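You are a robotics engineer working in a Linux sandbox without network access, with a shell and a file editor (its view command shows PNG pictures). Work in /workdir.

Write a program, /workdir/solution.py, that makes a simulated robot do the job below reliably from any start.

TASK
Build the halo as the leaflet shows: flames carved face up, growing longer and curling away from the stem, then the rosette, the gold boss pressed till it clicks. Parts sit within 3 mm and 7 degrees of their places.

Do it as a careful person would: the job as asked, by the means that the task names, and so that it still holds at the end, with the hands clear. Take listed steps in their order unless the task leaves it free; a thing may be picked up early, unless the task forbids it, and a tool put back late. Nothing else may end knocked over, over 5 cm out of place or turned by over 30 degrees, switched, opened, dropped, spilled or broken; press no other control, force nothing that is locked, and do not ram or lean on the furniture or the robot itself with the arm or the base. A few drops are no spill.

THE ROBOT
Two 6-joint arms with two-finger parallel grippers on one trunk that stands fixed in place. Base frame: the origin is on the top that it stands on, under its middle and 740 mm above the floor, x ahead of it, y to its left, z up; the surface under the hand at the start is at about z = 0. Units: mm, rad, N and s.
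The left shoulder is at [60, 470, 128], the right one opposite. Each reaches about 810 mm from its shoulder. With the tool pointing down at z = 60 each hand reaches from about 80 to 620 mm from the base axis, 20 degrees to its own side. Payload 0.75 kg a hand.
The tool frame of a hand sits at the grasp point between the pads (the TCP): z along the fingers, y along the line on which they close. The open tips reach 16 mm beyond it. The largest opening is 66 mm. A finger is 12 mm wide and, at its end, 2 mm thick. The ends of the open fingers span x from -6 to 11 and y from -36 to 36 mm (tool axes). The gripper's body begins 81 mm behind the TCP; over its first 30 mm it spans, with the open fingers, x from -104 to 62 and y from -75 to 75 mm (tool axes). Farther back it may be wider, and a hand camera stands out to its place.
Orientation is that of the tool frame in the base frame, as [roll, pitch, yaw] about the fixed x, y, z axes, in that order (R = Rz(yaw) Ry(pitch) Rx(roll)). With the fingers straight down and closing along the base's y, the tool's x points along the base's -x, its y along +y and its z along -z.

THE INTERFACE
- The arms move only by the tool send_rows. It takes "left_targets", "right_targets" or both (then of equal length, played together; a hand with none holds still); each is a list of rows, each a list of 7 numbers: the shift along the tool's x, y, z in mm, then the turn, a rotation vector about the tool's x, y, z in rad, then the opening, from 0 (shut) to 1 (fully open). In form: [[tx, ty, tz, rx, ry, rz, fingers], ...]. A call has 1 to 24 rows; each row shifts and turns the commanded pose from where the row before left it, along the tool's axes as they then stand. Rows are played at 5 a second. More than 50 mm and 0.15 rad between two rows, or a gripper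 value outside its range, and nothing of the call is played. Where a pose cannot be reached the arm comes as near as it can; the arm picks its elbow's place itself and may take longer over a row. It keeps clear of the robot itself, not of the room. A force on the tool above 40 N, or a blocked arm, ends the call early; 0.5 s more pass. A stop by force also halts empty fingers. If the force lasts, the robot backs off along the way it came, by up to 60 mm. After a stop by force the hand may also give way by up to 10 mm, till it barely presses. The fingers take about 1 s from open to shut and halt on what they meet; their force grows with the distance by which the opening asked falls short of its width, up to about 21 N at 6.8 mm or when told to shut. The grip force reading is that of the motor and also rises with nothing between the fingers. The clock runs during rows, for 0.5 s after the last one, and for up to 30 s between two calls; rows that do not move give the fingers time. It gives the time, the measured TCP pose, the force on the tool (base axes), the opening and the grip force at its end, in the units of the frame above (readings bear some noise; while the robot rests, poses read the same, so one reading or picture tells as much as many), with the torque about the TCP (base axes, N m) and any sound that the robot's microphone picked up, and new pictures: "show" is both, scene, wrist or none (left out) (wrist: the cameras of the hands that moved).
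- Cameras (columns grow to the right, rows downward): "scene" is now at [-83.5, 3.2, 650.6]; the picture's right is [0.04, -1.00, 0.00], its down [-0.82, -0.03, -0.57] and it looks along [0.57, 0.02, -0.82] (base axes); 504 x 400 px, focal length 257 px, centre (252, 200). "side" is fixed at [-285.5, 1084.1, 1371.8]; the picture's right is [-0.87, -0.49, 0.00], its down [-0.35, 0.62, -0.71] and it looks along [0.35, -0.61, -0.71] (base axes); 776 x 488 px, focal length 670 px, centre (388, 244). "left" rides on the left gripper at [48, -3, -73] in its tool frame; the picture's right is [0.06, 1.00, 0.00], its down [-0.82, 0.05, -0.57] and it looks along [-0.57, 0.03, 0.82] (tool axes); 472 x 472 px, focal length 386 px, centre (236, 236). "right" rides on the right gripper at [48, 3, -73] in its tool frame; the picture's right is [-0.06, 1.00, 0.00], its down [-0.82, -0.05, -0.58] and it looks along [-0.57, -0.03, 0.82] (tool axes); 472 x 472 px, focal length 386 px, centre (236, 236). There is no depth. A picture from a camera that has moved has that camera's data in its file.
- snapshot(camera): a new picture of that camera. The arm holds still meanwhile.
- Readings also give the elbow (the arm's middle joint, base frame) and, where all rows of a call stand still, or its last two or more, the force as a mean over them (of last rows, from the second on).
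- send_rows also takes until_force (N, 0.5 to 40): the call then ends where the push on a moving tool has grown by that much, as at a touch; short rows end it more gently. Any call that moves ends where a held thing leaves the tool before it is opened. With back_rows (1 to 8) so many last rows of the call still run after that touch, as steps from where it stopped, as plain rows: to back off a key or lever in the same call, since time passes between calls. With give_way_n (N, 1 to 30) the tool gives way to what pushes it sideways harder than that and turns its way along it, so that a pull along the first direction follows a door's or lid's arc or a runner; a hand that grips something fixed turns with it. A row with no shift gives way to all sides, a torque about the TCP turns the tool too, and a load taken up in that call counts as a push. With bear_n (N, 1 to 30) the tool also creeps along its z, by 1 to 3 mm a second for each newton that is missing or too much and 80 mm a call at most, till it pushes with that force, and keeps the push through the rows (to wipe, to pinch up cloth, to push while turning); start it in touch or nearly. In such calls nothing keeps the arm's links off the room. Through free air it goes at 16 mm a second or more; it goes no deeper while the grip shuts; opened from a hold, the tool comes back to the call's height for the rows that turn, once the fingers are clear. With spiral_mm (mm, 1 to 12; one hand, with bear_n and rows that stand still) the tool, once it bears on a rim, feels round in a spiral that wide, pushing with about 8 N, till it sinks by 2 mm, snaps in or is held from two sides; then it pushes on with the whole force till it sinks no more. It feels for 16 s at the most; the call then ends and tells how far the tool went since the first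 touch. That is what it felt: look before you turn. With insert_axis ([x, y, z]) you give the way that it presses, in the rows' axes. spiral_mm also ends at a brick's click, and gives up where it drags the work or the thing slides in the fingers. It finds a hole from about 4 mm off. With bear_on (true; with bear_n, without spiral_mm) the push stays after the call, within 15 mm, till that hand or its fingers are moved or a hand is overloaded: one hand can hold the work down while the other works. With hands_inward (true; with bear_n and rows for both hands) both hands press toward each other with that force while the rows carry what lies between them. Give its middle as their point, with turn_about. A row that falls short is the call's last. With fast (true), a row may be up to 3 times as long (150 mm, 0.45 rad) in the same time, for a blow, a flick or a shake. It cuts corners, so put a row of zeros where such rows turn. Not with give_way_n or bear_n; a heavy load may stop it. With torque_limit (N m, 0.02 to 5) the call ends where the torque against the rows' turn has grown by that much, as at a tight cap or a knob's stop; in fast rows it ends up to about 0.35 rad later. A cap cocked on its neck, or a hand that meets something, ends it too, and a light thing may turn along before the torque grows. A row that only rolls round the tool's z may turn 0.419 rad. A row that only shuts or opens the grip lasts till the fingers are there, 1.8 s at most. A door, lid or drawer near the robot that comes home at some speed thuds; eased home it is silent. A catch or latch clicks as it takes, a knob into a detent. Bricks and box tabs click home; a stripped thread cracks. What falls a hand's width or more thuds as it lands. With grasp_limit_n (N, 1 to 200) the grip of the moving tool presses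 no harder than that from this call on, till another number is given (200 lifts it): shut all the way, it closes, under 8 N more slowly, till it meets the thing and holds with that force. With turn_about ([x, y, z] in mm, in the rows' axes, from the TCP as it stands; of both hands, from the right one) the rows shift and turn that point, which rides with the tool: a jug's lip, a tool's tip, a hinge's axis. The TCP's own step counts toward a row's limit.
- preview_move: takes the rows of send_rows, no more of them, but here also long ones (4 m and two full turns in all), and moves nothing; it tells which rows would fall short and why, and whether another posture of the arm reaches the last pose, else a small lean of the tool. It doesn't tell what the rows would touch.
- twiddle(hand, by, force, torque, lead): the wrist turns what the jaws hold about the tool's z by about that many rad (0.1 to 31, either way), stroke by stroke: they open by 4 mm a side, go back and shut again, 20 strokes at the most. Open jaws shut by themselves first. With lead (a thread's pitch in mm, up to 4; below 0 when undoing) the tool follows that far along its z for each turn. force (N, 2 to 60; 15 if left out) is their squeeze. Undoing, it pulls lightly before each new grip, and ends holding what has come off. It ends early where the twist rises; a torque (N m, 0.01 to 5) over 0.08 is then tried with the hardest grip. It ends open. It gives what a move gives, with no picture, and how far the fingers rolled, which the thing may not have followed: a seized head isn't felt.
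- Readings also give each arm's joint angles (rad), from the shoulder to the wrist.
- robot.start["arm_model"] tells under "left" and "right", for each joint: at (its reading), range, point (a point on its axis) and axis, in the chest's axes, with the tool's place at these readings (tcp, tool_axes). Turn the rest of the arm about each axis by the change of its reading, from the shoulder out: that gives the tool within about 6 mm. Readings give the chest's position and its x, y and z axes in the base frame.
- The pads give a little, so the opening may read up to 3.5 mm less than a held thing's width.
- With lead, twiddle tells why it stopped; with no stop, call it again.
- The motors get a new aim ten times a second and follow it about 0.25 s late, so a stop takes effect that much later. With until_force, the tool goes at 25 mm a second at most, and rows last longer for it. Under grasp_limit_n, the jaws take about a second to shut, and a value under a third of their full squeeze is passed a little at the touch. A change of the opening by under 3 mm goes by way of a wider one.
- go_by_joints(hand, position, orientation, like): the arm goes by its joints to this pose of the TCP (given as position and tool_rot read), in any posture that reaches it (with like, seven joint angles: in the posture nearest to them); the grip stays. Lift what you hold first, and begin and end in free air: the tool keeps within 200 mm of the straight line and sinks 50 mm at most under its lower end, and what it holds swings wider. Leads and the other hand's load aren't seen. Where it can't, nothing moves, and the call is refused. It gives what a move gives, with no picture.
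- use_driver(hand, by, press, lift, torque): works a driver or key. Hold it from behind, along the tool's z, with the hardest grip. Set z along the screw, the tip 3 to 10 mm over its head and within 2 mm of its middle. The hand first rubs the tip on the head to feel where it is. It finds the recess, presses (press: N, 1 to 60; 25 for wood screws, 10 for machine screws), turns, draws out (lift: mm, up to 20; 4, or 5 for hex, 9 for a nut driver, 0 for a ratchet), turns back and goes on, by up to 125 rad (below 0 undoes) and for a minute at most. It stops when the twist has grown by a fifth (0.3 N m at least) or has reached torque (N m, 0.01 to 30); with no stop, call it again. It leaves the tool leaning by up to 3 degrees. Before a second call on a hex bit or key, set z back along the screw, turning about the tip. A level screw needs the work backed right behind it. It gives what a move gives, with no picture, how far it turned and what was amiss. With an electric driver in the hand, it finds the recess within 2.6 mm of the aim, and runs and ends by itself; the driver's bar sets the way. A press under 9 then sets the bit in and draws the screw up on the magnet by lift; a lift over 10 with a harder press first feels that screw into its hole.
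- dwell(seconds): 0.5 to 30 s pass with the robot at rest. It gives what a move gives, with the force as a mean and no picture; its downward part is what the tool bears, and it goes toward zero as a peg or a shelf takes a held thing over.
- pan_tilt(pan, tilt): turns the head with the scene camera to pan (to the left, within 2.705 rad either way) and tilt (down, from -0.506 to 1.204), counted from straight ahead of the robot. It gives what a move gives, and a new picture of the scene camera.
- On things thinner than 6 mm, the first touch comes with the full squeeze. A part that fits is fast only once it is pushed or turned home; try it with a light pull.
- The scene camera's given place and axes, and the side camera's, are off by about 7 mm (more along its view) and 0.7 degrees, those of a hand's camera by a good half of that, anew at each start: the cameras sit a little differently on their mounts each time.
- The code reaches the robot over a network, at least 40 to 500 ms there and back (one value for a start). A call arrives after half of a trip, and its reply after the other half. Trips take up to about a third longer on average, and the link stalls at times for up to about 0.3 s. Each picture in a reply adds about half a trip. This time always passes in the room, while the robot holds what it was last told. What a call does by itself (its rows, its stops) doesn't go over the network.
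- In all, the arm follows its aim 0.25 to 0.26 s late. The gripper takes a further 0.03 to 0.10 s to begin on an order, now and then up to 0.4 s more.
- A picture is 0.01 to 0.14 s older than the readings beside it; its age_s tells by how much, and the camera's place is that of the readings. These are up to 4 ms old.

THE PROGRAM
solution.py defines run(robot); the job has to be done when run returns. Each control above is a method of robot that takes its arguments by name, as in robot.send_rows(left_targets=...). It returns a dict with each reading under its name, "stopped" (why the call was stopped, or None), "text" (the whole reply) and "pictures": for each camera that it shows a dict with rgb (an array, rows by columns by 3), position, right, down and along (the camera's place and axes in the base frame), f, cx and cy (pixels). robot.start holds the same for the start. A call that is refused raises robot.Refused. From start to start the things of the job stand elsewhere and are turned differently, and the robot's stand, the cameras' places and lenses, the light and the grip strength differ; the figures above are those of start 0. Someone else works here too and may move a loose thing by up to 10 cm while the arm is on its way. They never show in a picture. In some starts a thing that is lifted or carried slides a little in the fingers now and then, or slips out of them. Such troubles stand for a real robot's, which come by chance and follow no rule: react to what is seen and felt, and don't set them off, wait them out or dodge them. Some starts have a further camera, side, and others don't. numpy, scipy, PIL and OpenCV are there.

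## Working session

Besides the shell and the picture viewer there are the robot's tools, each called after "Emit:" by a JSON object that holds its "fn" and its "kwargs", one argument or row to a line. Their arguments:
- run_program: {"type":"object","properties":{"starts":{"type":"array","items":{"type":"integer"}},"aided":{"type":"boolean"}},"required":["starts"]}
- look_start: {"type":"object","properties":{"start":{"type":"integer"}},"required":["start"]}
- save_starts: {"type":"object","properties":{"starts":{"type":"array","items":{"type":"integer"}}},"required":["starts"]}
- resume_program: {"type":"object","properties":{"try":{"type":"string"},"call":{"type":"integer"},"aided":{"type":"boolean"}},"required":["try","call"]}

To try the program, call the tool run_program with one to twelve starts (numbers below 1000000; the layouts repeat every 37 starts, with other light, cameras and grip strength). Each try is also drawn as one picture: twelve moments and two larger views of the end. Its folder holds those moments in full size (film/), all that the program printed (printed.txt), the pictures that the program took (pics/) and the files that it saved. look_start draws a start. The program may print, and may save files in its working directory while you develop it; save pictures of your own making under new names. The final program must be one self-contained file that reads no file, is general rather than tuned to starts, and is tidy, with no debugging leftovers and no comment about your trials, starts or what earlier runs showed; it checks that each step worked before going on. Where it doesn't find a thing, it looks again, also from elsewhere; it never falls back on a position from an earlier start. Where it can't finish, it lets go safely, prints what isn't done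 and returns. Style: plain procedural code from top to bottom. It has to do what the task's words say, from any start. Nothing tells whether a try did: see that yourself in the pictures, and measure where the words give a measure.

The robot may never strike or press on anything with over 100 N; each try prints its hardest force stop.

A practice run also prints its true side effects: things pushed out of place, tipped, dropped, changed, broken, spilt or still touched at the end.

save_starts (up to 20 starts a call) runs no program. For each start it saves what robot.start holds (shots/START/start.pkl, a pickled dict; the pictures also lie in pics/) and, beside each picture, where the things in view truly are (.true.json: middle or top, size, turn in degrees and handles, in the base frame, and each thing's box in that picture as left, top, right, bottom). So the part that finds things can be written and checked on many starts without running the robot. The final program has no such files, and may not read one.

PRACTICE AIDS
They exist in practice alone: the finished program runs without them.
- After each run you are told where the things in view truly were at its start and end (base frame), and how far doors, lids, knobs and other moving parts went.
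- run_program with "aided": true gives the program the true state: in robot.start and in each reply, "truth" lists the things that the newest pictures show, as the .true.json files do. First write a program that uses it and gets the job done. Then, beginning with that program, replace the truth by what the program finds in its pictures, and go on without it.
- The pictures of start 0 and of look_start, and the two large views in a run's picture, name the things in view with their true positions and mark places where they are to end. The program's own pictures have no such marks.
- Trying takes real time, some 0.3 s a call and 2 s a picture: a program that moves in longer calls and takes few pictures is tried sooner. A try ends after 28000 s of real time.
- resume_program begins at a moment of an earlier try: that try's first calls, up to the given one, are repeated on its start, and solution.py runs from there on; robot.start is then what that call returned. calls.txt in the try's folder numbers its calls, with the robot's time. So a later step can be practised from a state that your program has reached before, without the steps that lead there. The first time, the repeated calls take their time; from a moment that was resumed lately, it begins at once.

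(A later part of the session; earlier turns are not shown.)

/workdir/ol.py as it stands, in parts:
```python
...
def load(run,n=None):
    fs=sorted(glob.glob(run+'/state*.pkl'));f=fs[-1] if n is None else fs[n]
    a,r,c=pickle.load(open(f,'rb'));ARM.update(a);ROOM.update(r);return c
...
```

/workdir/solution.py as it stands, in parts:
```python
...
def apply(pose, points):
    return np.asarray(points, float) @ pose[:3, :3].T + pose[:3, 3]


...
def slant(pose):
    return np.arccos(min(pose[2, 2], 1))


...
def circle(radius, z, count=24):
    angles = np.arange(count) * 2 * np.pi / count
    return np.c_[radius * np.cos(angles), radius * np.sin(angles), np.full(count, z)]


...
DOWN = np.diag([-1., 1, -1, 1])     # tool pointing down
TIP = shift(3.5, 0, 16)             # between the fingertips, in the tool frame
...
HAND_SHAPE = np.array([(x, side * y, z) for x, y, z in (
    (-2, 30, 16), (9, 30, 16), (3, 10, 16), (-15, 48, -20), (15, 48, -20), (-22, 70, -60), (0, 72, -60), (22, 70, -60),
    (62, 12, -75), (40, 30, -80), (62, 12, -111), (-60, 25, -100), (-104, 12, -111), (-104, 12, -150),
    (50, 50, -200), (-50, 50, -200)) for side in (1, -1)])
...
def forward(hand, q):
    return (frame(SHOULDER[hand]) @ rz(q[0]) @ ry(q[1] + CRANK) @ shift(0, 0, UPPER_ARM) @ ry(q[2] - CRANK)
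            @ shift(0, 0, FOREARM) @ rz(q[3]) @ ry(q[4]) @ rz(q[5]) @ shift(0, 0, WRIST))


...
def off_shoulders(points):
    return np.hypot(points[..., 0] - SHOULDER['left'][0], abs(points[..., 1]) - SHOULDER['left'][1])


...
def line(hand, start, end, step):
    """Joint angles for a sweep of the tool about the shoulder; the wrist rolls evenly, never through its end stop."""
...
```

```bash
cd /workdir && cat p/e_plan.py
```

```text
# ---------------------------------------------------------------- planning

LEANS = [(0, 0)] + [(pitch * i, roll * j) for pitch, roll in ((0.2, 0), (0, 0.14), (0.4, 0), (0.2, 0.14), (0.4, 0.14),
                                                              (0.6, 0), (0.6, 0.14))
                    for i in ((1, -1) if pitch else (1,)) for j in ((1, -1) if roll else (1,))]


def footprint(name, pose):
    return apply(pose, PART[name]['footprint'])[:, :2]


def distance(points, name):
    return cdist(points, footprint(name, ROOM['at'][name])).min()


def open_width(name):
    return min(PART[name]['width'] + 17, FULL_OPENING)


def grasps(name, lean=(0, 0)):
    """The tool's poses in the part's frame for taking it. A flame's first one has the camera over its tenon."""
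    part, (pitch, roll) = PART[name], lean
    rise = 5 * abs(pitch) + open_width(name) / 2 * abs(roll)
    return [lifted(frame(part['grip']), rise) @ rz((2 * k + (part['real'] == ROSETTE)) * np.pi / part['sides']) @ DOWN
            @ ry(pitch) @ rx(roll) @ inv(TIP) for k in range(part['sides'])]


def working_grasps(name):
    """The grasps in which a part can be fitted or, if it lies wrongly, be turned over."""
    part = PART[name]
    return grasps(name, (part['pitch'], 0))[:1 if part['sides'] == 2 and part['lies'] != 'on edge' else None]


def can_take(hand, name, pose, grasp, spare=2):
    """Whether the hand gets to a part that lies at this pose, with room for its open fingers."""
    if not reaches(hand, pose @ grasp, spare):
        return False
    half = open_width(name) / 2
    fingers = apply(pose @ grasp, [(x, side * (half + y), z) for side in (1, -1)
                                   for x, y, z in ((-2, 2, 16), (9, 2, 16), (-6, 8, 2), (11, 8, 2))])
    if any(point[2] < 40 and room_at(point[:2], name) < 16 + 4 * spare
           for point in apply(pose @ grasp, BODY_SHAPE)):
        return False
    if name != DISC and DISC in ROOM['at'] and cdist(fingers[:, :2], [ROOM['at'][DISC][:2, 3]]).min() < 8 + spare:
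        return False
    return all(distance(fingers[:, :2], other) > 3 + spare for other, place in ROOM['at'].items()
               if other != name and place[2, 3] + 14 > fingers[:, 2].min())


def strain(hand, pose):
    """A measure of how awkward a pose of the tool is for the arm."""
    q = joints_for(hand, pose)
    return max(0, 1.3 - q[2]) + 0.1 * abs(q[5])


def place_of(name, disc, turns=0):
    return disc @ PART[name]['place'] @ rz(2 * np.pi * turns / PART[name]['turns'])


def easiest_turns(hand, name, grasp, disc):
    """Of the ways in which a held part fits, the one that suits the arm best."""
    return min(range(PART[name]['turns']), key=lambda turns: strain(hand, place_of(name, disc, turns) @ grasp))


def plan_fitting(name, pose, disc):
    """The hand and the upright grasp that take a part from this pose straight to its place, or None."""
    plans = []
    for hand in SIDE:
        takes = [grasp for grasp in working_grasps(name) if can_take(hand, name, pose, grasp)]
        if takes:
            grasp = min(takes, key=lambda grasp: strain(hand, pose @ grasp))
            goal = place_of(name, disc, easiest_turns(hand, name, grasp, disc)) @ grasp
            if reaches(hand, goal):
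                plans.append((strain(hand, pose @ grasp) + 2 * strain(hand, goal), hand, grasp))
    return min(plans, key=lambda plan: plan[0])[1:] if plans else None


def plan_move(name, spots):
    """The hand, the plainest grasp and the first of these spots for moving a part, or None."""
    pose = ROOM['at'][name]
    for lean in LEANS:
        takes = [(hand, grasp) for hand in SIDE for grasp in grasps(name, lean) if can_take(hand, name, pose, grasp)]
        takes.sort(key=lambda way: strain(way[0], pose @ way[1]))
        for spot in spots if takes else ():
            for hand, grasp in takes:
                if can_take(hand, name, spot, grasp, 4):
                    return hand, grasp, spot
    return None


def in_the_way(name, disc):
    """The loose parts that lie where this part, or the disc, has to go."""
    points = footprint(name, place_of(name, disc))
    return [other for other in loose() if other != name and distance(points, other) < 20]


def workable(disc, spare, hands=2):
    """Whether so many hands can reach each empty slot of a disc at this pose, and its flame has room there."""
    empty = [name for name in FLAMES if name not in ROOM['fitted']]
    return (all(sum(reaches(hand, place_of(name, disc) @ grasps(name)[0], spare) for hand in SIDE) >= hands
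                for name in empty)
            and all(clearance(apply(place_of(name, disc), PART[name]['footprint'])) > spare + 4
                    for name in [DISC] + empty))


def choose_site():
    """The workable pose for the disc at which the fewest parts have to be moved out of the way."""
    sites = [flat(x, 0, angle) for x in (200, 210, 220) for angle in np.arange(0, 2 * np.pi, np.pi / 60)]
    for spare in (6, 4, 2):
        costs = []
        for site in sites:
            if workable(site, spare):
                moved = {other for name in [DISC] + FLAMES for other in in_the_way(name, site)
                         if name == DISC or ORDER.index(other) > ORDER.index(name)}
                costs.append((len(moved) + site[0, 3] / 100, site))
        if costs:
            return min(costs, key=lambda cost: cost[0])[1]
    return None


def room_at(point, name):
    """How far a point of the table is from the nearest thing other than this part."""
    return min([distance([point], other) for other in ROOM['at'] if other != name]
               + [cdist([point], ROOM['clutter']).min()])


def free_spots(name, pose, hand, grasp):
    """Free poses on the table near this one, clear of the halo's site, at which a hand gets to a part in this grasp."""
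    part, site, near = PART[name], ROOM['site'], pose[:2, 3]
    size = norm(part['footprint'] - part['centre'], axis=1).max()
    places = [np.array([x, y]) for x in range(130, 480, 20) for y in range(-390, 391, 20)]
    spots = []
    for p in sorted(places, key=lambda p: norm(p - near) + 2 * abs(norm(p - SHOULDER[hand][:2]) - 360)):
        if (len(spots) < 120 and norm(p - site[:2, 3]) > 165 + size and room_at(p, name) > size + 22
                and clearance(circle(size + 12, 0) + [*p, 0]) > 0):
            turned = [flat(*p, azimuth(hand, p) + angle) @ shift(*-part['centre'][:2], 0)
                      for angle in (0, 0.7, -0.7, 1.4, -1.4, 2.1, -2.1)]
            spots += [spot for spot in turned if can_take(hand, name, spot, grasp, 6)]
    return spots


def tipped(name, grasp):
    """The tool's pose when it has tipped a part past its balance, just above the table, and the way the part falls.

    Both are given in the frame of the part as it lay; it comes down about there again.
    """
    part = PART[name]
    axis = np.array([1, 0, 0]) if part['lies'] == 'on edge' else -grasp[:3, 1]
    pose = frame(part['centre'], turn(part['tipping'] * axis)) @ frame(-part['centre'])
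    rise = -min(apply(pose, part['points'])[:, 2].min() - 2, apply(pose @ grasp, HAND_SHAPE)[:, 2].min() - 4,
                apply(pose @ grasp, BODY_SHAPE)[:, 2].min() - 12)
    fall = np.cross(axis, [0, 0, 1])
    return frame(fall * -(part['centre'][2] + rise) + [0, 0, rise]) @ pose @ grasp, fall


def plan_tipping(name):
    """The hand, the grasp and the spot for turning a part that lies wrongly; or None."""
    pose = ROOM['at'][name]
    takes = [(hand, grasp) for hand in SIDE for grasp in working_grasps(name) if can_take(hand, name, pose, grasp)]
    for hand, grasp in sorted(takes, key=lambda way: strain(way[0], pose @ way[1])):
        release, fall = tipped(name, grasp)
        for spot in free_spots(name, pose, hand, release):
            if can_take(hand, name, spot, frame(25 * fall) @ release) and reaches(hand, lifted(spot @ release, 70), 4):
                return hand, grasp, spot
    return None
```

```bash
cd /workdir && cp solution_042.py solution.py && cat > /tmp/an.py <<'E'
import pickle,re,numpy as np
import solution as S
from solution import *
d=pickle.load(open('/workdir/runs/044_start1/prev.pkl','rb'))
bad=np.array(['fall short' in t for q,l,t in d]); L=np.array([l for q,l,t in d])
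for lo,hi in zip([-3,0,2,4,6,8,12,16,20,25],[0,2,4,6,8,12,16,20,25,35]):
    m=(L>=lo)&(L<hi); print(lo,hi,m.sum(),bad[m].sum())
rows=[]
for q,l,t in d:
    if 'fall short' in t:
        P=forward('left',q); tip=(P@TIP)[:3,3]
        short=re.search(r'row (\d+): the arm would meet.*?short by ([\d.]+) mm and ([\d.]+)',t)
        w=apply(P,(0,0,-199.7)); 
        rows.append((l,int(short[1]),float(short[2]),off_shoulders(tip),tip[2],slant(P@DOWN),off_shoulders(w),w[2],q[2],q[4],q[5],q[3]))
rows=np.array(sorted(rows,key=lambda r:-r[0]))
np.set_printoptions(suppress=True,precision=2,linewidth=150)
print('l row short r z slant rw zw q2 q4 q5 q3');print(rows[:45])
E
python3 /tmp/an.py
```

```text
-3 0 57 31
0 2 57 19
2 4 51 21
4 6 56 21
6 8 60 20
8 12 134 15
12 16 115 13
16 20 126 4
20 25 129 0
25 35 315 0
l row short r z slant rw zw q2 q4 q5 q3
[[ 17.26  10.     5.   157.46  35.     0.   154.57 250.7    2.68   0.97  -2.54   0.  ]
 [ 17.    10.     4.   147.35  35.     0.6  247.83 211.17   2.45   1.31   0.67   0.26]
 [ 16.72  10.    15.   209.44   3.     0.4  151.27 200.66   2.78   0.57   0.87   0.65]
 [ 16.02  10.     8.   146.06  62.     0.4  213.03 261.71   2.48   1.32  -2.01   0.2 ]
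 [ 15.17  10.     7.   147.02  14.     0.4  215.3  211.31   2.56   1.1   -0.42  -0.22]
 [ 14.14  10.     5.   155.23  35.     0.2  197.92 246.45   2.56   1.1   -1.54   0.03]
 [ 14.09  10.     4.   137.96  35.     0.6  241.27 211.05   2.47   1.31  -0.25  -0.25]
 [ 14.03  10.    24.   213.96  14.     0.6  136.25 190.42   2.84   0.67  -0.49  -1.01]
 [ 13.95  10.     3.   172.75  35.     0.   170.75 250.7    2.63   0.95  -2.17   0.  ]
 [ 13.82  10.     5.   149.69  35.     0.4  228.22 233.51   2.48   1.23  -1.66  -0.11]
 [ 13.55  10.     5.   163.48  35.     0.2  181.92 247.05   2.61   1.04   1.85  -0.2 ]
 [ 13.02  10.     7.   146.09  62.     0.2  189.02 273.41   2.53   1.24   1.54  -0.01]
 [ 13.    10.     4.   162.91  14.     0.   159.84 229.7    2.7    0.85  -2.63   0.  ]
 [ 12.85  10.     8.   196.73   3.     0.2  162.68 214.84   2.72   0.63   1.76  -0.22]
 [ 12.78  10.     8.   155.94  35.     0.2  146.39 245.87   2.71   0.97   2.15   0.24]
 [ 12.73  10.     4.   133.09  35.     0.6  236.05 211.11   2.49   1.31   0.05   0.25]
 [ 12.51  10.     7.   148.51  14.     0.4  225.96 213.55   2.52   1.14  -2.05   0.13]
 [ 11.84  10.     4.   160.71  35.     0.2  181.21 247.01   2.61   1.04   1.78  -0.19]
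 [ 11.78  10.     8.   148.32  35.     0.2  190.8  245.79   2.58   1.1    0.78   0.07]
 [ 11.24  10.     7.   200.14   3.     0.6  177.18 179.24   2.72   0.85  -0.33  -0.83]
 [ 11.15  10.    11.   131.69  35.     0.6  249.42 214.75   2.44   1.36   2.54  -0.08]
 [ 10.69  10.     7.   151.17  35.     0.   148.33 250.7    2.69   0.99  -2.51   0.  ]
 [ 10.28  10.    12.   140.25  14.     0.4  199.81 212.79   2.61   1.09   2.09   0.24]
 [ 10.05  10.    12.   131.8    3.     0.4  211.47 200.33   2.58   1.07   0.38   0.14]
 [  9.86  10.     8.   162.07   3.     0.   159.18 218.7    2.72   0.79  -2.54   0.  ]
 [  9.73  10.    12.   202.51  14.     0.4  134.88 213.84   2.81   0.56  -1.72   0.53]
 [  9.51  10.     6.   127.21  35.     0.6  235.6  213.77   2.49   1.34  -2.17  -0.17]
 [  9.39  10.    12.   154.31  35.     0.   151.61 250.7    2.68   0.98  -2.44   0.  ]
 [  9.08  10.    10.   162.54   3.     0.2  163.84 214.     2.72   0.8    0.31   0.28]
 [  8.98  10.     7.   155.69  62.     0.6  202.7  238.15   2.56   1.3   -0.34  -0.47]
 [  8.93  10.    10.   160.74   3.     0.   157.84 218.7    2.73   0.8    2.54   0.  ]
 [  8.07  10.     6.   170.77  35.     0.   169.31 250.7    2.63   0.95   1.99   0.  ]
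 [  7.98  10.     3.   159.77  62.     0.2  155.6  274.09   2.62   1.1   -1.6    0.22]
 [  7.74  10.    14.   140.33  35.     0.4  156.91 233.07   2.71   1.09  -0.21   0.41]
 [  7.74  10.     4.   172.6   14.     0.   174.71 229.7    2.66   0.84   0.92   0.  ]
 [  7.69  10.     5.   183.28  14.     0.2  139.06 224.78   2.77   0.67  -2.33  -0.09]
 [  7.65  10.     8.   142.09   3.     0.4  227.72 201.01   2.53   1.09   1.03  -0.02]
 [  7.57  10.     6.   135.94  35.     0.2  165.   246.64   2.66   1.1    2.48   0.13]
 [  7.54  10.    14.   133.57  62.     0.6  240.57 238.09   2.44   1.43   0.49   0.21]
 [  7.54  10.    13.   136.72  62.     0.4  216.65 260.03   2.48   1.35   1.29   0.1 ]
 [  7.53  10.     4.   123.73  14.     0.4  192.23 212.2    2.63   1.1    0.83  -0.22]
 [  7.46  10.     6.   141.23   3.     0.4  226.83 201.01   2.53   1.09   1.03  -0.02]
 [  7.14  10.    16.   129.53   3.     0.4  195.5  200.36   2.64   1.04   0.13   0.24]
 [  7.14  10.     4.   192.27   3.     0.4  168.29 203.03   2.72   0.76   2.06  -0.6 ]
 [  7.12  10.     5.   128.75  35.     0.4  209.95 234.85   2.54   1.25  -2.57   0.02]]
```

```bash
cd /workdir && cat > /tmp/an.py <<'E'
import pickle,re,numpy as np,cv2
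from solution import *
d=pickle.load(open('/workdir/runs/044_start1/prev.pkl','rb'))
bad=np.array(['fall short' in t for q,l,t in d])
P=np.array([forward('left',q) for q,l,t in d])
# per-point cloud
names=sorted({(x,abs(y),z) for x,y,z in HAND_SHAPE})
im=np.full((4*300,4*380,3),255,np.uint8)
for k,p in enumerate(names):
    ox,oy=(k%4)*380,(k//4)*300
    for T,b in zip(P,bad):
        pts=apply(T,[p,(p[0],-p[1],p[2])]); r=off_shoulders(pts); i=r.argmin()
        u,v=int(ox+(r[i]-50)*2.5),int(oy+295-pts[i,2]*1.0)
        if r[i]<200: cv2.circle(im,(u,v),2,(0,0,255) if b else (0,160,0),-1)
    cv2.putText(im,str(tuple(int(a) for a in p)),(ox+5,oy+15),0,0.5,(0,0,0))
    for r in (100,125,150): cv2.line(im,(int(ox+(r-50)*2.5),oy),(int(ox+(r-50)*2.5),oy+299),(200,200,200))
    for z in (0,50,100,150,200): cv2.line(im,(ox,oy+295-z),(ox+370,oy+295-z),(200,200,200))
cv2.imwrite('v/m.png',im)
E
python3 /tmp/an.py
```

```text
(no output)
```

View /workdir/v/m.png

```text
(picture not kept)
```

```bash
cd /workdir && cmp solution.py solution_042.py; cat > /tmp/an.py <<'E'
import pickle,re,numpy as np,cv2
from solution import *
d=pickle.load(open('/workdir/runs/044_start1/prev.pkl','rb'))
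bad=np.array(['fall short' in t for q,l,t in d])
P=np.array([forward('left',q) for q,l,t in d])
L=np.array([l for q,l,t in d])
# dense hand: fingers as lines
def seg(a,b,n): return [np.array(a)+(np.array(b)-np.array(a))*t for t in np.linspace(0,1,n)]
pts=[]
for s in (1,-1):
    pts+=seg((3,s*30,16),(0,s*48,-20),5)+seg((0,s*48,-20),(0,s*72,-60),5)
    pts+=[(x,s*y,z) for x,y,z in HAND_SHAPE[::2]]
pts=np.array(pts)
im=np.full((2*560,3*500,3),255,np.uint8)
bands=[(-10,25),(25,50),(50,75),(75,95),(95,115),(115,140)]
for k,(lo,hi) in enumerate(bands):
    ox,oy=(k%3)*500,(k//3)*560
    for flag in (True,False):
      for T,b in zip(P,bad):
        if b!=flag: continue
        w=apply(T,pts); w=w[(w[:,2]>lo)&(w[:,2]<=hi)&(off_shoulders(w)<175)]
        for p in w:
            cv2.circle(im,(int(ox+90+(p[0]-60)*2.3),int(oy+40+(470-p[1])*2.3)),2,(0,0,255) if b else (0,160,0),-1)
    cv2.putText(im,str((lo,hi)),(ox+5,oy+15),0,0.5,(0,0,0))
    for r in (100,125): cv2.circle(im,(ox+90,oy+40),int(r*2.3),(0,0,0),1)
cv2.imwrite('v/m.png',im)
E
python3 /tmp/an.py
```

```text
(no output)
```

View /workdir/v/m.png

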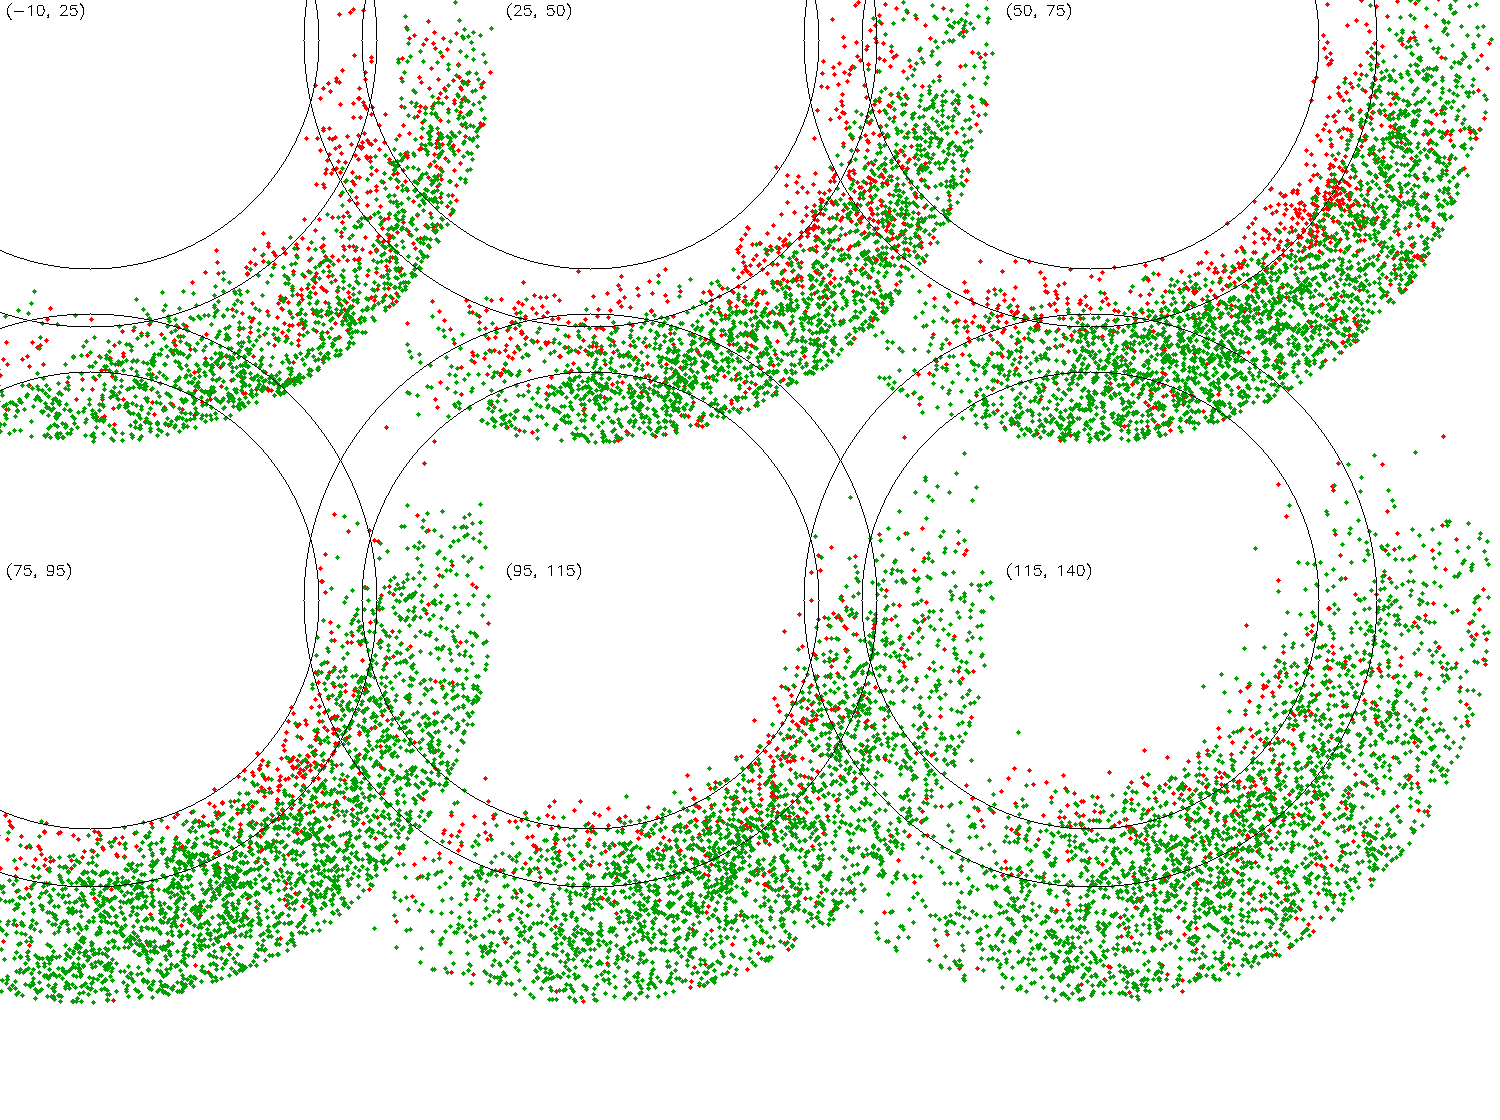

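```bash
cd /workdir && cat > /tmp/an.py <<'E'
import pickle,re,numpy as np,cv2,itertools
from solution import *
d=pickle.load(open('/workdir/runs/044_start1/prev.pkl','rb'))
bad=np.array(['fall short' in t for q,l,t in d])
P=np.array([forward('left',q) for q,l,t in d])
extra=np.array([(0,s*y,z) for s in(1,-1) for y,z in((40,-2),(60,-40))])
for nm,shape in (('plain',HAND_SHAPE),('dense',np.r_[HAND_SHAPE,extra])):
    W=np.array([apply(T,shape) for T in P]); R=off_shoulders(W); Z=W[...,2]
    res=[]
    for r1,z1,z2,r2,z3 in itertools.product((110,115,120,125,130),(50,60,70,80,90),(90,100,110,120),(90,100,105,110),(130,140,160,180)):
        if z1>=z2: continue
        c=(R-np.interp(Z,(z1,z2,z3),(r1,r2,62))).min(1)
        th=np.sort(c[bad])[-5]
        res.append((((c<=th)&~bad).sum(),round(th,1),round(c[bad].max(),1),r1,z1,z2,r2,z3))
    res.sort(); print(nm); [print(r) for r in res[:6]]
    res=[]
    for r1,z1,z2,r2 in itertools.product((110,115,120,125,130),(40,50,60,70,80,90),(110,120,130,140,150,160),(62,)):
        c=(R-np.interp(Z,(z1,z2),(r1,r2))).min(1)
        th=np.sort(c[bad])[-5]
        res.append((((c<=th)&~bad).sum(),round(th,1),round(c[bad].max(),1),r1,z1,z2,r2))
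    res.sort(); [print(r) for r in res[:6]]
E
python3 /tmp/an.py
```

```text
plain
(np.int64(116), np.float64(-1.0), np.float64(2.7), 130, 60, 90, 105, 130)
(np.int64(118), np.float64(-1.0), np.float64(2.7), 130, 60, 90, 105, 140)
(np.int64(120), np.float64(-1.1), np.float64(2.3), 130, 60, 110, 90, 130)
(np.int64(121), np.float64(-1.3), np.float64(2.7), 130, 60, 90, 105, 160)
(np.int64(121), np.float64(-1.1), np.float64(2.3), 130, 60, 110, 90, 140)
(np.int64(122), np.float64(-1.3), np.float64(2.3), 130, 60, 110, 90, 160)
(np.int64(117), np.float64(-1.0), np.float64(2.8), 130, 60, 140, 62)
(np.int64(123), np.float64(0.2), np.float64(4.2), 130, 60, 130, 62)
(np.int64(129), np.float64(-1.3), np.float64(1.8), 130, 60, 150, 62)
(np.int64(136), np.float64(4.3), np.float64(8.4), 125, 60, 130, 62)
(np.int64(141), np.float64(-1.9), np.float64(1.0), 130, 70, 120, 62)
(np.int64(141), np.float64(3.7), np.float64(7.1), 125, 60, 140, 62)
dense
(np.int64(119), np.float64(-1.0), np.float64(2.7), 130, 60, 90, 105, 130)
(np.int64(121), np.float64(-1.0), np.float64(2.7), 130, 60, 90, 105, 140)
(np.int64(123), np.float64(-1.1), np.float64(2.3), 130, 60, 110, 90, 130)
(np.int64(124), np.float64(-1.3), np.float64(2.7), 130, 60, 90, 105, 160)
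(np.int64(124), np.float64(-1.1), np.float64(2.3), 130, 60, 110, 90, 140)
(np.int64(125), np.float64(-1.3), np.float64(2.3), 130, 60, 110, 90, 160)
(np.int64(120), np.float64(-1.0), np.float64(2.8), 130, 60, 140, 62)
(np.int64(129), np.float64(0.2), np.float64(4.2), 130, 60, 130, 62)
(np.int64(132), np.float64(-1.3), np.float64(1.8), 130, 60, 150, 62)
(np.int64(137), np.float64(-9.8), np.float64(-3.7), 130, 80, 160, 62)
(np.int64(137), np.float64(-2.7), np.float64(0.3), 130, 70, 120, 62)
(np.int64(139), np.float64(-7.2), np.float64(-1.9), 130, 80, 130, 62)
```

```bash
cd /workdir && grep -n -i -E "stopp|reach|stroke|nudge|pick|rake" runs/043_start222/log.txt | cut -c1-210 | sed -n 1,70p
```

```text
166:## 37 pick rosette right [1.3 3.2 18.5 | 0.0 0.0 67.5]
192:## 48 pick left tiny flame left [13.8 -1.2 18.5 | 0.0 0.0 0.0]
218:## 59 pick disc right [1.8 3.0 36.0 | 0.0 0.0 60.0]
304:## 90 pick crown flame right [9.0 0.0 18.5 | 0.0 0.0 180.0]
333:## 103 pick crown flame right [16.0 0.0 18.5 | 0.0 0.0 0.0]
415:## 129 pick left long flame left [16.0 -1.2 18.5 | 0.0 0.0 0.0]
479:## 151 pick right long flame right [16.0 1.2 18.5 | 0.0 0.0 0.0]
612:## 193 pick left medium flame left [16.0 -1.2 18.5 | 0.0 0.0 0.0]
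666:## 212 pick right medium flame left [16.0 1.2 18.5 | 0.0 0.0 0.0]
687:## 218 nudge right medium flame
688:## 218 stroke left [157.7 399.6  14. ] [ 28.3 -28.3   0. ]
713:## 227 pick right medium flame left [24.3 3.4 20.6 | -7.8 34.3 2.4]
746:## 237 pick right medium flame left [18.6 3.4 24.5 | -52.4 -11.9 -169.3]
781:## 248 nudge right medium flame
782:## 248 stroke left [160.1 391.   14. ] [ 28.3 -28.3   0. ]
805:## 256 nudge right medium flame
806:## 256 stroke left [160.3 391.   14. ] [ 28.3 -28.3   0. ]
830:## 265 nudge right medium flame
831:## 265 stroke left [160.1 391.   14. ] [ 28.3 -28.3   0. ]
832:266 l t872 [153.9 398.2  79.2] F [6.4, -4.6, -2.5] op 0.1   STOP stopped in row 4 (left hand): the force on the tool passed its limit at 53 N (the readings are from after the stop) (hand on the robot's body
858:## 275 pick right medium flame left [19.1 1.2 18.5 | 0.0 11.5 0.0]
881:## 282 pick right medium flame left [22.0 1.2 17.9 | 0.0 22.9 0.0]
906:## 292 pick right medium flame left [16.0 1.2 18.5 | 0.0 0.0 0.0]
956:## 309 pick left short flame right [16.0 -1.2 18.5 | 0.0 0.0 0.0]
999:## 324 pick left short flame right [16.0 -1.2 18.5 | 0.0 0.0 0.0]
1077:## 348 pick right short flame left [16.0 1.2 18.5 | 0.0 0.0 0.0]
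1152:## 376 pick right short flame left [16.0 1.2 18.5 | 0.0 0.0 0.0]
1217:## 400 pick left tiny flame left [13.8 -1.2 18.5 | 0.0 0.0 0.0]
1326:## 436 pick right tiny flame right [13.8 1.2 18.5 | 0.0 0.0 0.0]
1373:## 455 pick right tiny flame right [13.8 1.2 18.5 | 0.0 0.0 0.0]
1465:## 485 pick rosette right [3.2 -1.3 18.5 | 0.0 0.0 -22.5]
1538:## 508 pick boss left [3.0 -1.8 19.5 | 0.0 0.0 -30.0]
1653:547 l t1786 [201.7  52.8  17.2] F [0.7, -1.6, -0.4] op 0.2   STOP stopped in row 15 (left hand): the force on the tool passed its limit at 45 N (the readings are from after the stop); the commanded pose is
```

```bash
cd /workdir && cat p/dbg.py | head -60; ls shots | wc -l; python3 - <<'E'
import json,glob,numpy as np
f=sorted(glob.glob('/workdir/shots/*/pics/*scene.true.json'))
print(len(f)); 
j=json.load(open(f[0])); print(str(j)[:600])
E
```

```text
import pickle, os, time
np.set_printoptions(precision=1,suppress=True,linewidth=170)
DBG=dict(calls=0,log=[],view=None,marks=[],n=0,t0=time.time())
def dbg_note(*a):
    DBG.setdefault('file',open('log.txt','a'));print(*a,file=DBG['file'],flush=True)
def say(*a):
    dbg_note('##',DBG['calls'],*a)
def show6(e): return '[%.1f %.1f %.1f | %.1f %.1f %.1f]'%tuple(np.r_[e[:3],np.degrees(e[3:])])
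def dbg_call(hand,r,complete):
    DBG['calls']+=1;dbg_truth(r)
    extra=[l for l in r['text'].split('\n') if not l.split(':')[0] in r and not l.startswith(('left','right','chest','head','time'))]
    dbg_note(DBG['calls'],hand[0],'t%.0f'%r['time'],(tool(hand)@TIP)[:3,3],'F',r[hand+'_wrist_force'],'op',r[hand+'_opening'],'P' if r.get('pictures') else '','STOP? HEARD '+str(r['heard']) if r.get('heard') else '','' if complete else 'STOP '+str(r['stopped']),' '.join(extra)[:300])
def dbg_miss(hand,end,run=np.zeros(6)):
    A=ARM[hand];dbg_note('    miss',show6(gap(tool(hand)@TIP,tool_at(hand,end)@TIP)),'dq',1000*(A['q']-end),'lead',1000*(A['aim']-A['q']),'run',(1000*run).astype(int))
    if 0: open('slack.txt','a').write(' '.join(map(str,[SIDE[hand],int(A['hold'] is not None),*A['q'],*A['aim'],*end,*run]))+'\n')
def dbg_flush():
    v=DBG['view']
    if v is None or not DBG.get('draw',True): return
    o=cv2.resize(v['image'].astype(np.uint8),None,fx=1.5,fy=1.5,interpolation=cv2.INTER_CUBIC)
    for P,A in DBG['marks']:
        for p,a in zip((P+.5)*1.5-.5,A): cv2.circle(o,(int(round(p[0])),int(round(p[1]))),1,(0,255,255) if a else (255,0,255),-1)
    cv2.imwrite('v%03d.jpg'%DBG['n'],o[...,::-1])
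def dbg_fit(v,P,A):
    if DBG['view'] is None or v['image'] is not DBG['view']['image']: DBG.update(view=v,marks=[],n=DBG['calls'])
    DBG['marks'].append((P,A));dbg_flush()
def dbg_save(tag=''):
    pickle.dump((ARM,{k:v for k,v in ROOM.items() if k not in('robot','reply')},DBG['calls']),open('state%03d.pkl'%DBG['calls'],'wb'));say('saved',tag)
def dbg_load(robot,f):
    a,r,DBG['calls']=pickle.load(open(f,'rb'));ARM.update(a);ROOM.update(r,robot=robot,reply=robot.start)
def dbg_other(t):
    DBG['calls']+=1;dbg_note(DBG['calls'],t)
TNAME={'halo disc':DISC,'lotus rosette':ROSETTE,'gold boss':BOSS}
def dbg_pose(t):
    n=TNAME.get(t['name'],t['name']);a=np.radians(t['yaw'])
    if n==DISC: T=flat(*t['centre'][:2],a+np.pi/2)@shift(26,0,0)
    elif n not in FLAMES: T=flat(*t['centre'][:2],a)
    else: P=PART[n]['solids'][0][0];T=flat(*t['centre'][:2],a)@frame(-(P.min(0)+P.max(0))/2)
    return lifted(T,t['foot_top_z'][0])
def dbg_truth(r):
    for t in r.get('truth',[]): DBG.setdefault('truth',{})[TNAME.get(t['name'],t['name'])]=t;DBG.setdefault('first',{}).setdefault(t['name'],t)
def dbg_tell(name):
    t=DBG.get('truth',{}).get(name)
    return t and (t['centre'],t['yaw'],'tilt',t['tilt'],t['foot_top_z'])
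def dbg_end():
    dbg_truth(ROOM['robot'].snapshot(camera='scene'));T=DBG.get('truth',{})
    if DISC in T:
        for n in ORDER:
            if n in T:
                e=twist(inv(place_of(n,dbg_pose(T[DISC])))@dbg_pose(T[n]))
                if n not in FLAMES: e[5]=(e[5]+np.pi/8)%(np.pi/4)-np.pi/8
                say('TRUE',n,show6(e),'tilt',T[n]['tilt'],T[n]['foot_top_z'])
    for n,t in T.items():
        if n not in KIT and n in DBG['first']:
            d=norm(np.subtract(t['centre'],DBG['first'][n]['centre']))
            if d>2: say('TRUE MOVED',n,round(d),DBG['first'][n]['centre'],t['centre'])
    say('END real %.0f s cpu %.0f s'%(time.time()-DBG['t0'],time.process_time()))
37
37
{'time_s': 0.0, 'things': [{'name': 'halo disc', 'centre': [376.0, -36.0, 19.0], 'size': [137.0, 182.0, 38.0], 'yaw': -89.0, 'tilt': 0, 'foot_top_z': [0.0, 38.0], 'box': [250, 169, 293, 221]}, {'name': 'crown flame', 'centre': [186.0, -173.0, 8.0], 'size': [94.0, 40.0, 16.0], 'yaw': -125.0, 'tilt': 0, 'foot_top_z': [0.0, 16.0], 'box': [306, 241, 340, 266]}, {'name': 'left long flame', 'centre': [385.0, 131.0, 8.0], 'size': [81.0, 45.0, 16.0], 'yaw': 155.0, 'tilt': 0, 'foot_top_z': [0.0, 16.0], 'box': [204, 178, 228, 197]}, {'name': 'right long flame', 'centre': [543.0, -360.0, 8.0], 'size': [8
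```

```bash
cd /workdir && awk -v a=206 -v b=294 '/^[0-9]+ /{n=$1} n>=a&&n<=b' runs/043_start222/log.txt | grep -v -E "miss|^   " | cut -c1-190; python3 - <<'E'
import json,glob,numpy as np
r=[]
for f in sorted(glob.glob('/workdir/shots/*/pics/*scene.true.json')):
    for t in json.load(open(f))['things']:
        if 'flame' in t['name'] or t['name'] in('lotus rosette','gold boss','halo disc'):
            c=t['centre']; r.append(round(np.hypot(c[0]-60,abs(c[1])-470)))
print(sorted(r)[:25])
E
```

```text
206 l t724 [204.1  83.2   5. ] F [0.0, 1.0, 3.2] op 38.3 P   
207 l t728 [204.3  82.3   2.8] F [-0.1, -2.7, 5.6] op 38.3 P   
## 207 straighten [-3.3 -4.0 0.0 | 0.0 0.0 -1.3]
208 l t732 [204.5  81.9   3.1] F [-3.0, 10.6, -1.3] op 38.3    
209 l t734 [203.5  80.4   3.7] F [-2.3, 8.3, 0.0] op 43.5    
210 l t737 [202.8  82.2  46.5] F [-0.1, -0.4, -6.9] op 43.5 P   
## 210 seated left medium flame 136 1.0 [-0.3 0.1 1.2 | 0.6 0.5 1.8]
## 210 saved left medium flame done
211 l t742 [316.  450.2 212.3] F [4.4, -1.3, -2.7] op 43.5    
212 head
## 212 pick right medium flame left [16.0 1.2 18.5 | 0.0 0.0 0.0]
213 l t744 [316.  450.2 212.7] F [0.8, -0.3, -4.6] op 43.5    
214 l t749 [205.8 355.3  31.8] F [1.6, 0.3, 4.7] op 57.2 P   
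215 l t753 [315.9 449.9 212.1] F [-7.1, 0.1, -6.2] op 57.2    
216 head
217 l t756 [316.1 449.9 212.5] F [-5.7, 0.1, -5.3] op 57.2    
218 l t759 [160.3 402.7  95.9] F [1.2, -0.5, 3.0] op 65.8 P   
## 218 nudge right medium flame
## 218 stroke left [157.7 399.6  14. ] [ 28.3 -28.3   0. ]
219 l t764 [157.4 399.6  38.9] F [0.5, -0.7, 4.6] op 0.0    
220 l t767 [157.5 399.1  17.4] F [1.3, -0.3, 10.1] op 0.0    
221 l t768 [157.6 399.1  16.9] F [0.6, -3.7, 29.1] op 0.0    
222 l t771 [185.1 372.4  14.2] F [-4.7, 5.3, 1.1] op 0.0    
223 l t774 [186.5 370.7  52.7] F [0.2, 0.2, -6.7] op 0.0    
224 l t776 [315.7 451.3 212. ] F [-5.6, -0.4, -4.3] op 0.0    
225 head
226 l t779 [316.  451.3 212.4] F [-4.7, 1.5, -4.3] op 0.0    
227 l t783 [147.5 405.5  94.6] F [5.4, -4.5, 2.1] op 65.5 P   
## 227 pick right medium flame left [24.3 3.4 20.6 | -7.8 34.3 2.4]
228 l t786 [150.  403.   84.2] F [-4.0, 4.3, 1.1] op 56.8 P  STOP None 
229 l t787 [150.1 402.9  84.1] F [-3.3, 3.9, 0.3] op 56.8 P  STOP None 
230 l t788 [150.3 402.7  84.2] F [-4.4, 4.1, -0.1] op 56.8 P  STOP None 
231 l t790 [150.5 402.6  84.2] F [-3.0, 3.8, 0.0] op 56.8 P  STOP None 
232 l t790 [150.9 402.6  84.1] F [-2.8, 3.0, -0.9] op 56.8   STOP None 
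233 l t792 [153.7 400.5 130.3] F [0.7, 1.6, -6.5] op 56.8    
234 l t795 [318.7 448.4 215.1] F [-5.3, 0.5, -3.5] op 56.8    
235 head
236 l t798 [319.6 449.3 215.4] F [0.1, 0.2, 2.4] op 56.8    
237 l t801 [147.5 405.5  94.2] F [5.4, -3.6, 1.6] op 65.6 P   
## 237 pick right medium flame left [18.6 3.4 24.5 | -52.4 -11.9 -169.3]
238 l t809 [330.5 264.6  65.5] F [-1.4, 1.0, 0.5] op 56.2    
239 l t812 [166.2 385.2  62.2] F [5.1, -5.7, -2.6] op 56.2 P  STOP None 
240 l t813 [164.4 387.8  61. ] F [3.4, -6.6, 0.6] op 56.2 P  STOP None 
241 l t814 [164.1 388.   60.7] F [4.6, -5.9, 0.4] op 56.2 P  STOP None 
242 l t815 [164.1 388.   60.7] F [4.0, -6.0, 0.7] op 56.2 P  STOP None 
243 l t816 [164.5 387.7  60.3] F [2.8, -4.8, 0.1] op 56.2   STOP None 
244 l t818 [164.2 388.2 105.2] F [1.6, -0.1, -5.7] op 56.2    
245 l t823 [315.1 450.3 214. ] F [-7.3, 0.6, -4.7] op 56.2    
246 head
247 l t825 [315.8 450.3 213.3] F [-5.9, 0.8, -4.1] op 56.2    
248 l t829 [147.  404.5  95.2] F [2.9, -2.9, 2.1] op 65.6 P   
## 248 nudge right medium flame
## 248 stroke left [160.1 391.   14. ] [ 28.3 -28.3   0. ]
249 l t832 [149.9 400.7  87.3] F [0.4, 0.2, 4.7] op 0.0   STOP None 
250 l t833 [150.5 399.7  84.5] F [-0.3, -0.1, 4.7] op 0.0   STOP None 
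251 l t834 [150.4 399.8  84.3] F [0.0, 0.2, 5.8] op 0.0   STOP None 
252 l t837 [188.6 363.1  52.7] F [0.0, 0.8, -1.3] op 0.0    
253 l t840 [314.4 451.7 212.6] F [-6.8, -0.5, -5.4] op 0.0    
254 head
255 l t842 [315.5 451.5 212. ] F [-7.0, 0.8, -5.1] op 0.0    
256 l t846 [147.5 404.7  94.4] F [3.3, -2.4, 2.3] op 66.0 P   
## 256 nudge right medium flame
## 256 stroke left [160.3 391.   14. ] [ 28.3 -28.3   0. ]
257 l t850 [148.9 401.6  87.9] F [1.1, -0.2, 5.1] op 0.0   STOP None 
258 l t850 [150.  401.4  83.3] F [3.7, -2.5, 3.3] op 0.0   STOP None 
259 l t856 [189.5 361.3  16.1] F [-3.3, 4.7, 2.2] op 0.0    
260 l t857 [189.6 361.1  16.2] F [-3.4, 5.4, 1.5] op 0.0    
261 l t859 [187.4 361.7  53.2] F [-0.7, -0.7, -7.2] op 0.0    
262 l t862 [316.1 449.5 213.3] F [-5.5, -0.2, -5.3] op 0.0    
263 head
264 l t864 [316.4 450.8 213.8] F [-1.8, -0.1, -1.7] op 0.0    
265 l t868 [146.9 405.2  94.4] F [3.9, -2.7, 2.8] op 66.0 P   
## 265 nudge right medium flame
## 265 stroke left [160.1 391.   14. ] [ 28.3 -28.3   0. ]
266 l t872 [153.9 398.2  79.2] F [6.4, -4.6, -2.5] op 0.1   STOP stopped in row 4 (left hand): the force on the tool passed its limit at 53 N (the readings are from after the stop) (hand on 
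267 l t877 [157.8 392.4  17.5] F [-1.6, 1.7, 7.0] op 0.0    
268 l t878 [158.4 392.2  17.4] F [-7.1, 4.8, 10.6] op 0.0    
269 l t880 [158.8 392.1  17. ] F [-8.3, 5.0, 22.7] op 0.0    
270 l t883 [185.7 367.1  17.4] F [-8.2, 10.3, 14.2] op 0.0    
271 l t885 [187.8 362.6  55.1] F [0.4, -0.4, -6.2] op 0.0    
272 l t888 [315.3 450.6 215. ] F [-5.7, -0.2, -6.4] op 0.0    
273 head
274 l t890 [316.1 450.5 214.6] F [-3.4, -0.6, 0.4] op 0.0    
275 l t894 [164.9 388.3  95.2] F [5.6, -4.2, 0.5] op 65.5 P   
## 275 pick right medium flame left [19.1 1.2 18.5 | 0.0 11.5 0.0]
276 l t898 [172.6 378.   50.5] F [1.7, 0.9, 5.0] op 56.4 P  STOP None 
277 l t900 [173.1 378.7  41.6] F [-0.5, -2.0, 4.5] op 56.4   STOP None 
278 l t902 [172.4 379.   85.1] F [1.3, -0.2, -6.6] op 56.4    
279 l t906 [315.7 449.1 211.6] F [-6.4, 0.0, -5.6] op 56.4    
280 head
281 l t908 [315.9 449.2 212. ] F [-3.5, 0.1, -4.5] op 56.4    
282 l t912 [164.  388.6  94.6] F [5.8, -2.6, 2.4] op 65.5 P   
## 282 pick right medium flame left [22.0 1.2 17.9 | 0.0 22.9 0.0]
283 l t917 [171.9 377.4  33.6] F [-0.7, -0.6, 4.0] op 56.5 P   
284 l t919 [172.  377.9   3.9] F [0.4, -0.8, 4.0] op 56.5    
285 l t921 [172.4 378.4   3.4] F [0.5, -0.5, 5.3] op 38.5    
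286 l t923 [172.3 378.4  38.3] F [0.0, 1.0, -7.0] op 38.5 P   
## 286 put right medium flame left [354.1 352.3 0.0 | 0.0 0.0 -21.2]
287 l t927 [364.5 349.5  62.2] F [-10.2, 3.8, -1.4] op 38.3 P   
288 l t930 [370.5 346.7   6. ] F [1.1, -0.1, 8.7] op 38.3    
289 l t932 [370.8 346.3   3.8] F [0.0, -0.1, 4.6] op 48.2    
290 l t935 [370.1 346.9  48.7] F [-0.8, 0.4, -6.2] op 48.2    
291 l t937 [316.3 451.9 212.7] F [2.0, -0.1, -4.5] op 48.2    
292 head
## 292 pick right medium flame left [16.0 1.2 18.5 | 0.0 0.0 0.0]
293 l t940 [316.5 451.7 213.3] F [3.7, 0.1, -2.0] op 48.2    
294 l t943 [365.9 347.3  31.9] F [1.1, -1.1, 4.2] op 57.3 P   
[153, 159, 160, 164, 174, 174, 176, 178, 179, 179, 180, 182, 183, 185, 186, 186, 189, 191, 191, 199, 202, 202, 204, 205, 211]
```

```bash
cd /workdir && ls runs/043_start222/ | head -20; ls runs/043_start222/pics | sed -n 150,175p; grep -n "^266 " runs/043_start222/log.txt | cut -c1-600; sed -n 262,268p runs/043_start222/calls.txt | cut -c1-300
```

```text
calls.txt
film
film.png
log.txt
pics
printed.txt
solution.py
state089.pkl
state127.pkl
state149.pkl
state191.pkl
state210.pkl
state307.pkl
state346.pkl
state397.pkl
state433.pkl
state482.pkl
state506.pkl
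state527.pkl
v006.jpg
172_left.png
176_left.json
176_left.png
177_left.json
177_left.png
178_left.json
178_left.png
179_left.json
179_left.png
180_left.json
180_left.png
182_left.json
182_left.png
183_left.json
183_left.png
186_left.json
186_left.png
188_scene.json
188_scene.png
191_right.json
191_right.png
194_right.json
194_right.png
195_right.json
195_right.png
200_right.json
832:266 l t872 [153.9 398.2  79.2] F [6.4, -4.6, -2.5] op 0.1   STOP stopped in row 4 (left hand): the force on the tool passed its limit at 53 N (the readings are from after the stop) (hand on the robot's body); the commanded pose is now the measured one 
262 861.8 s send_rows
263 862.9 s pan_tilt
264 864.0 s go_by_joints
265 868.1 s send_rows
266 872.0 s send_rows
267 876.6 s send_rows
268 877.9 s send_rows
```

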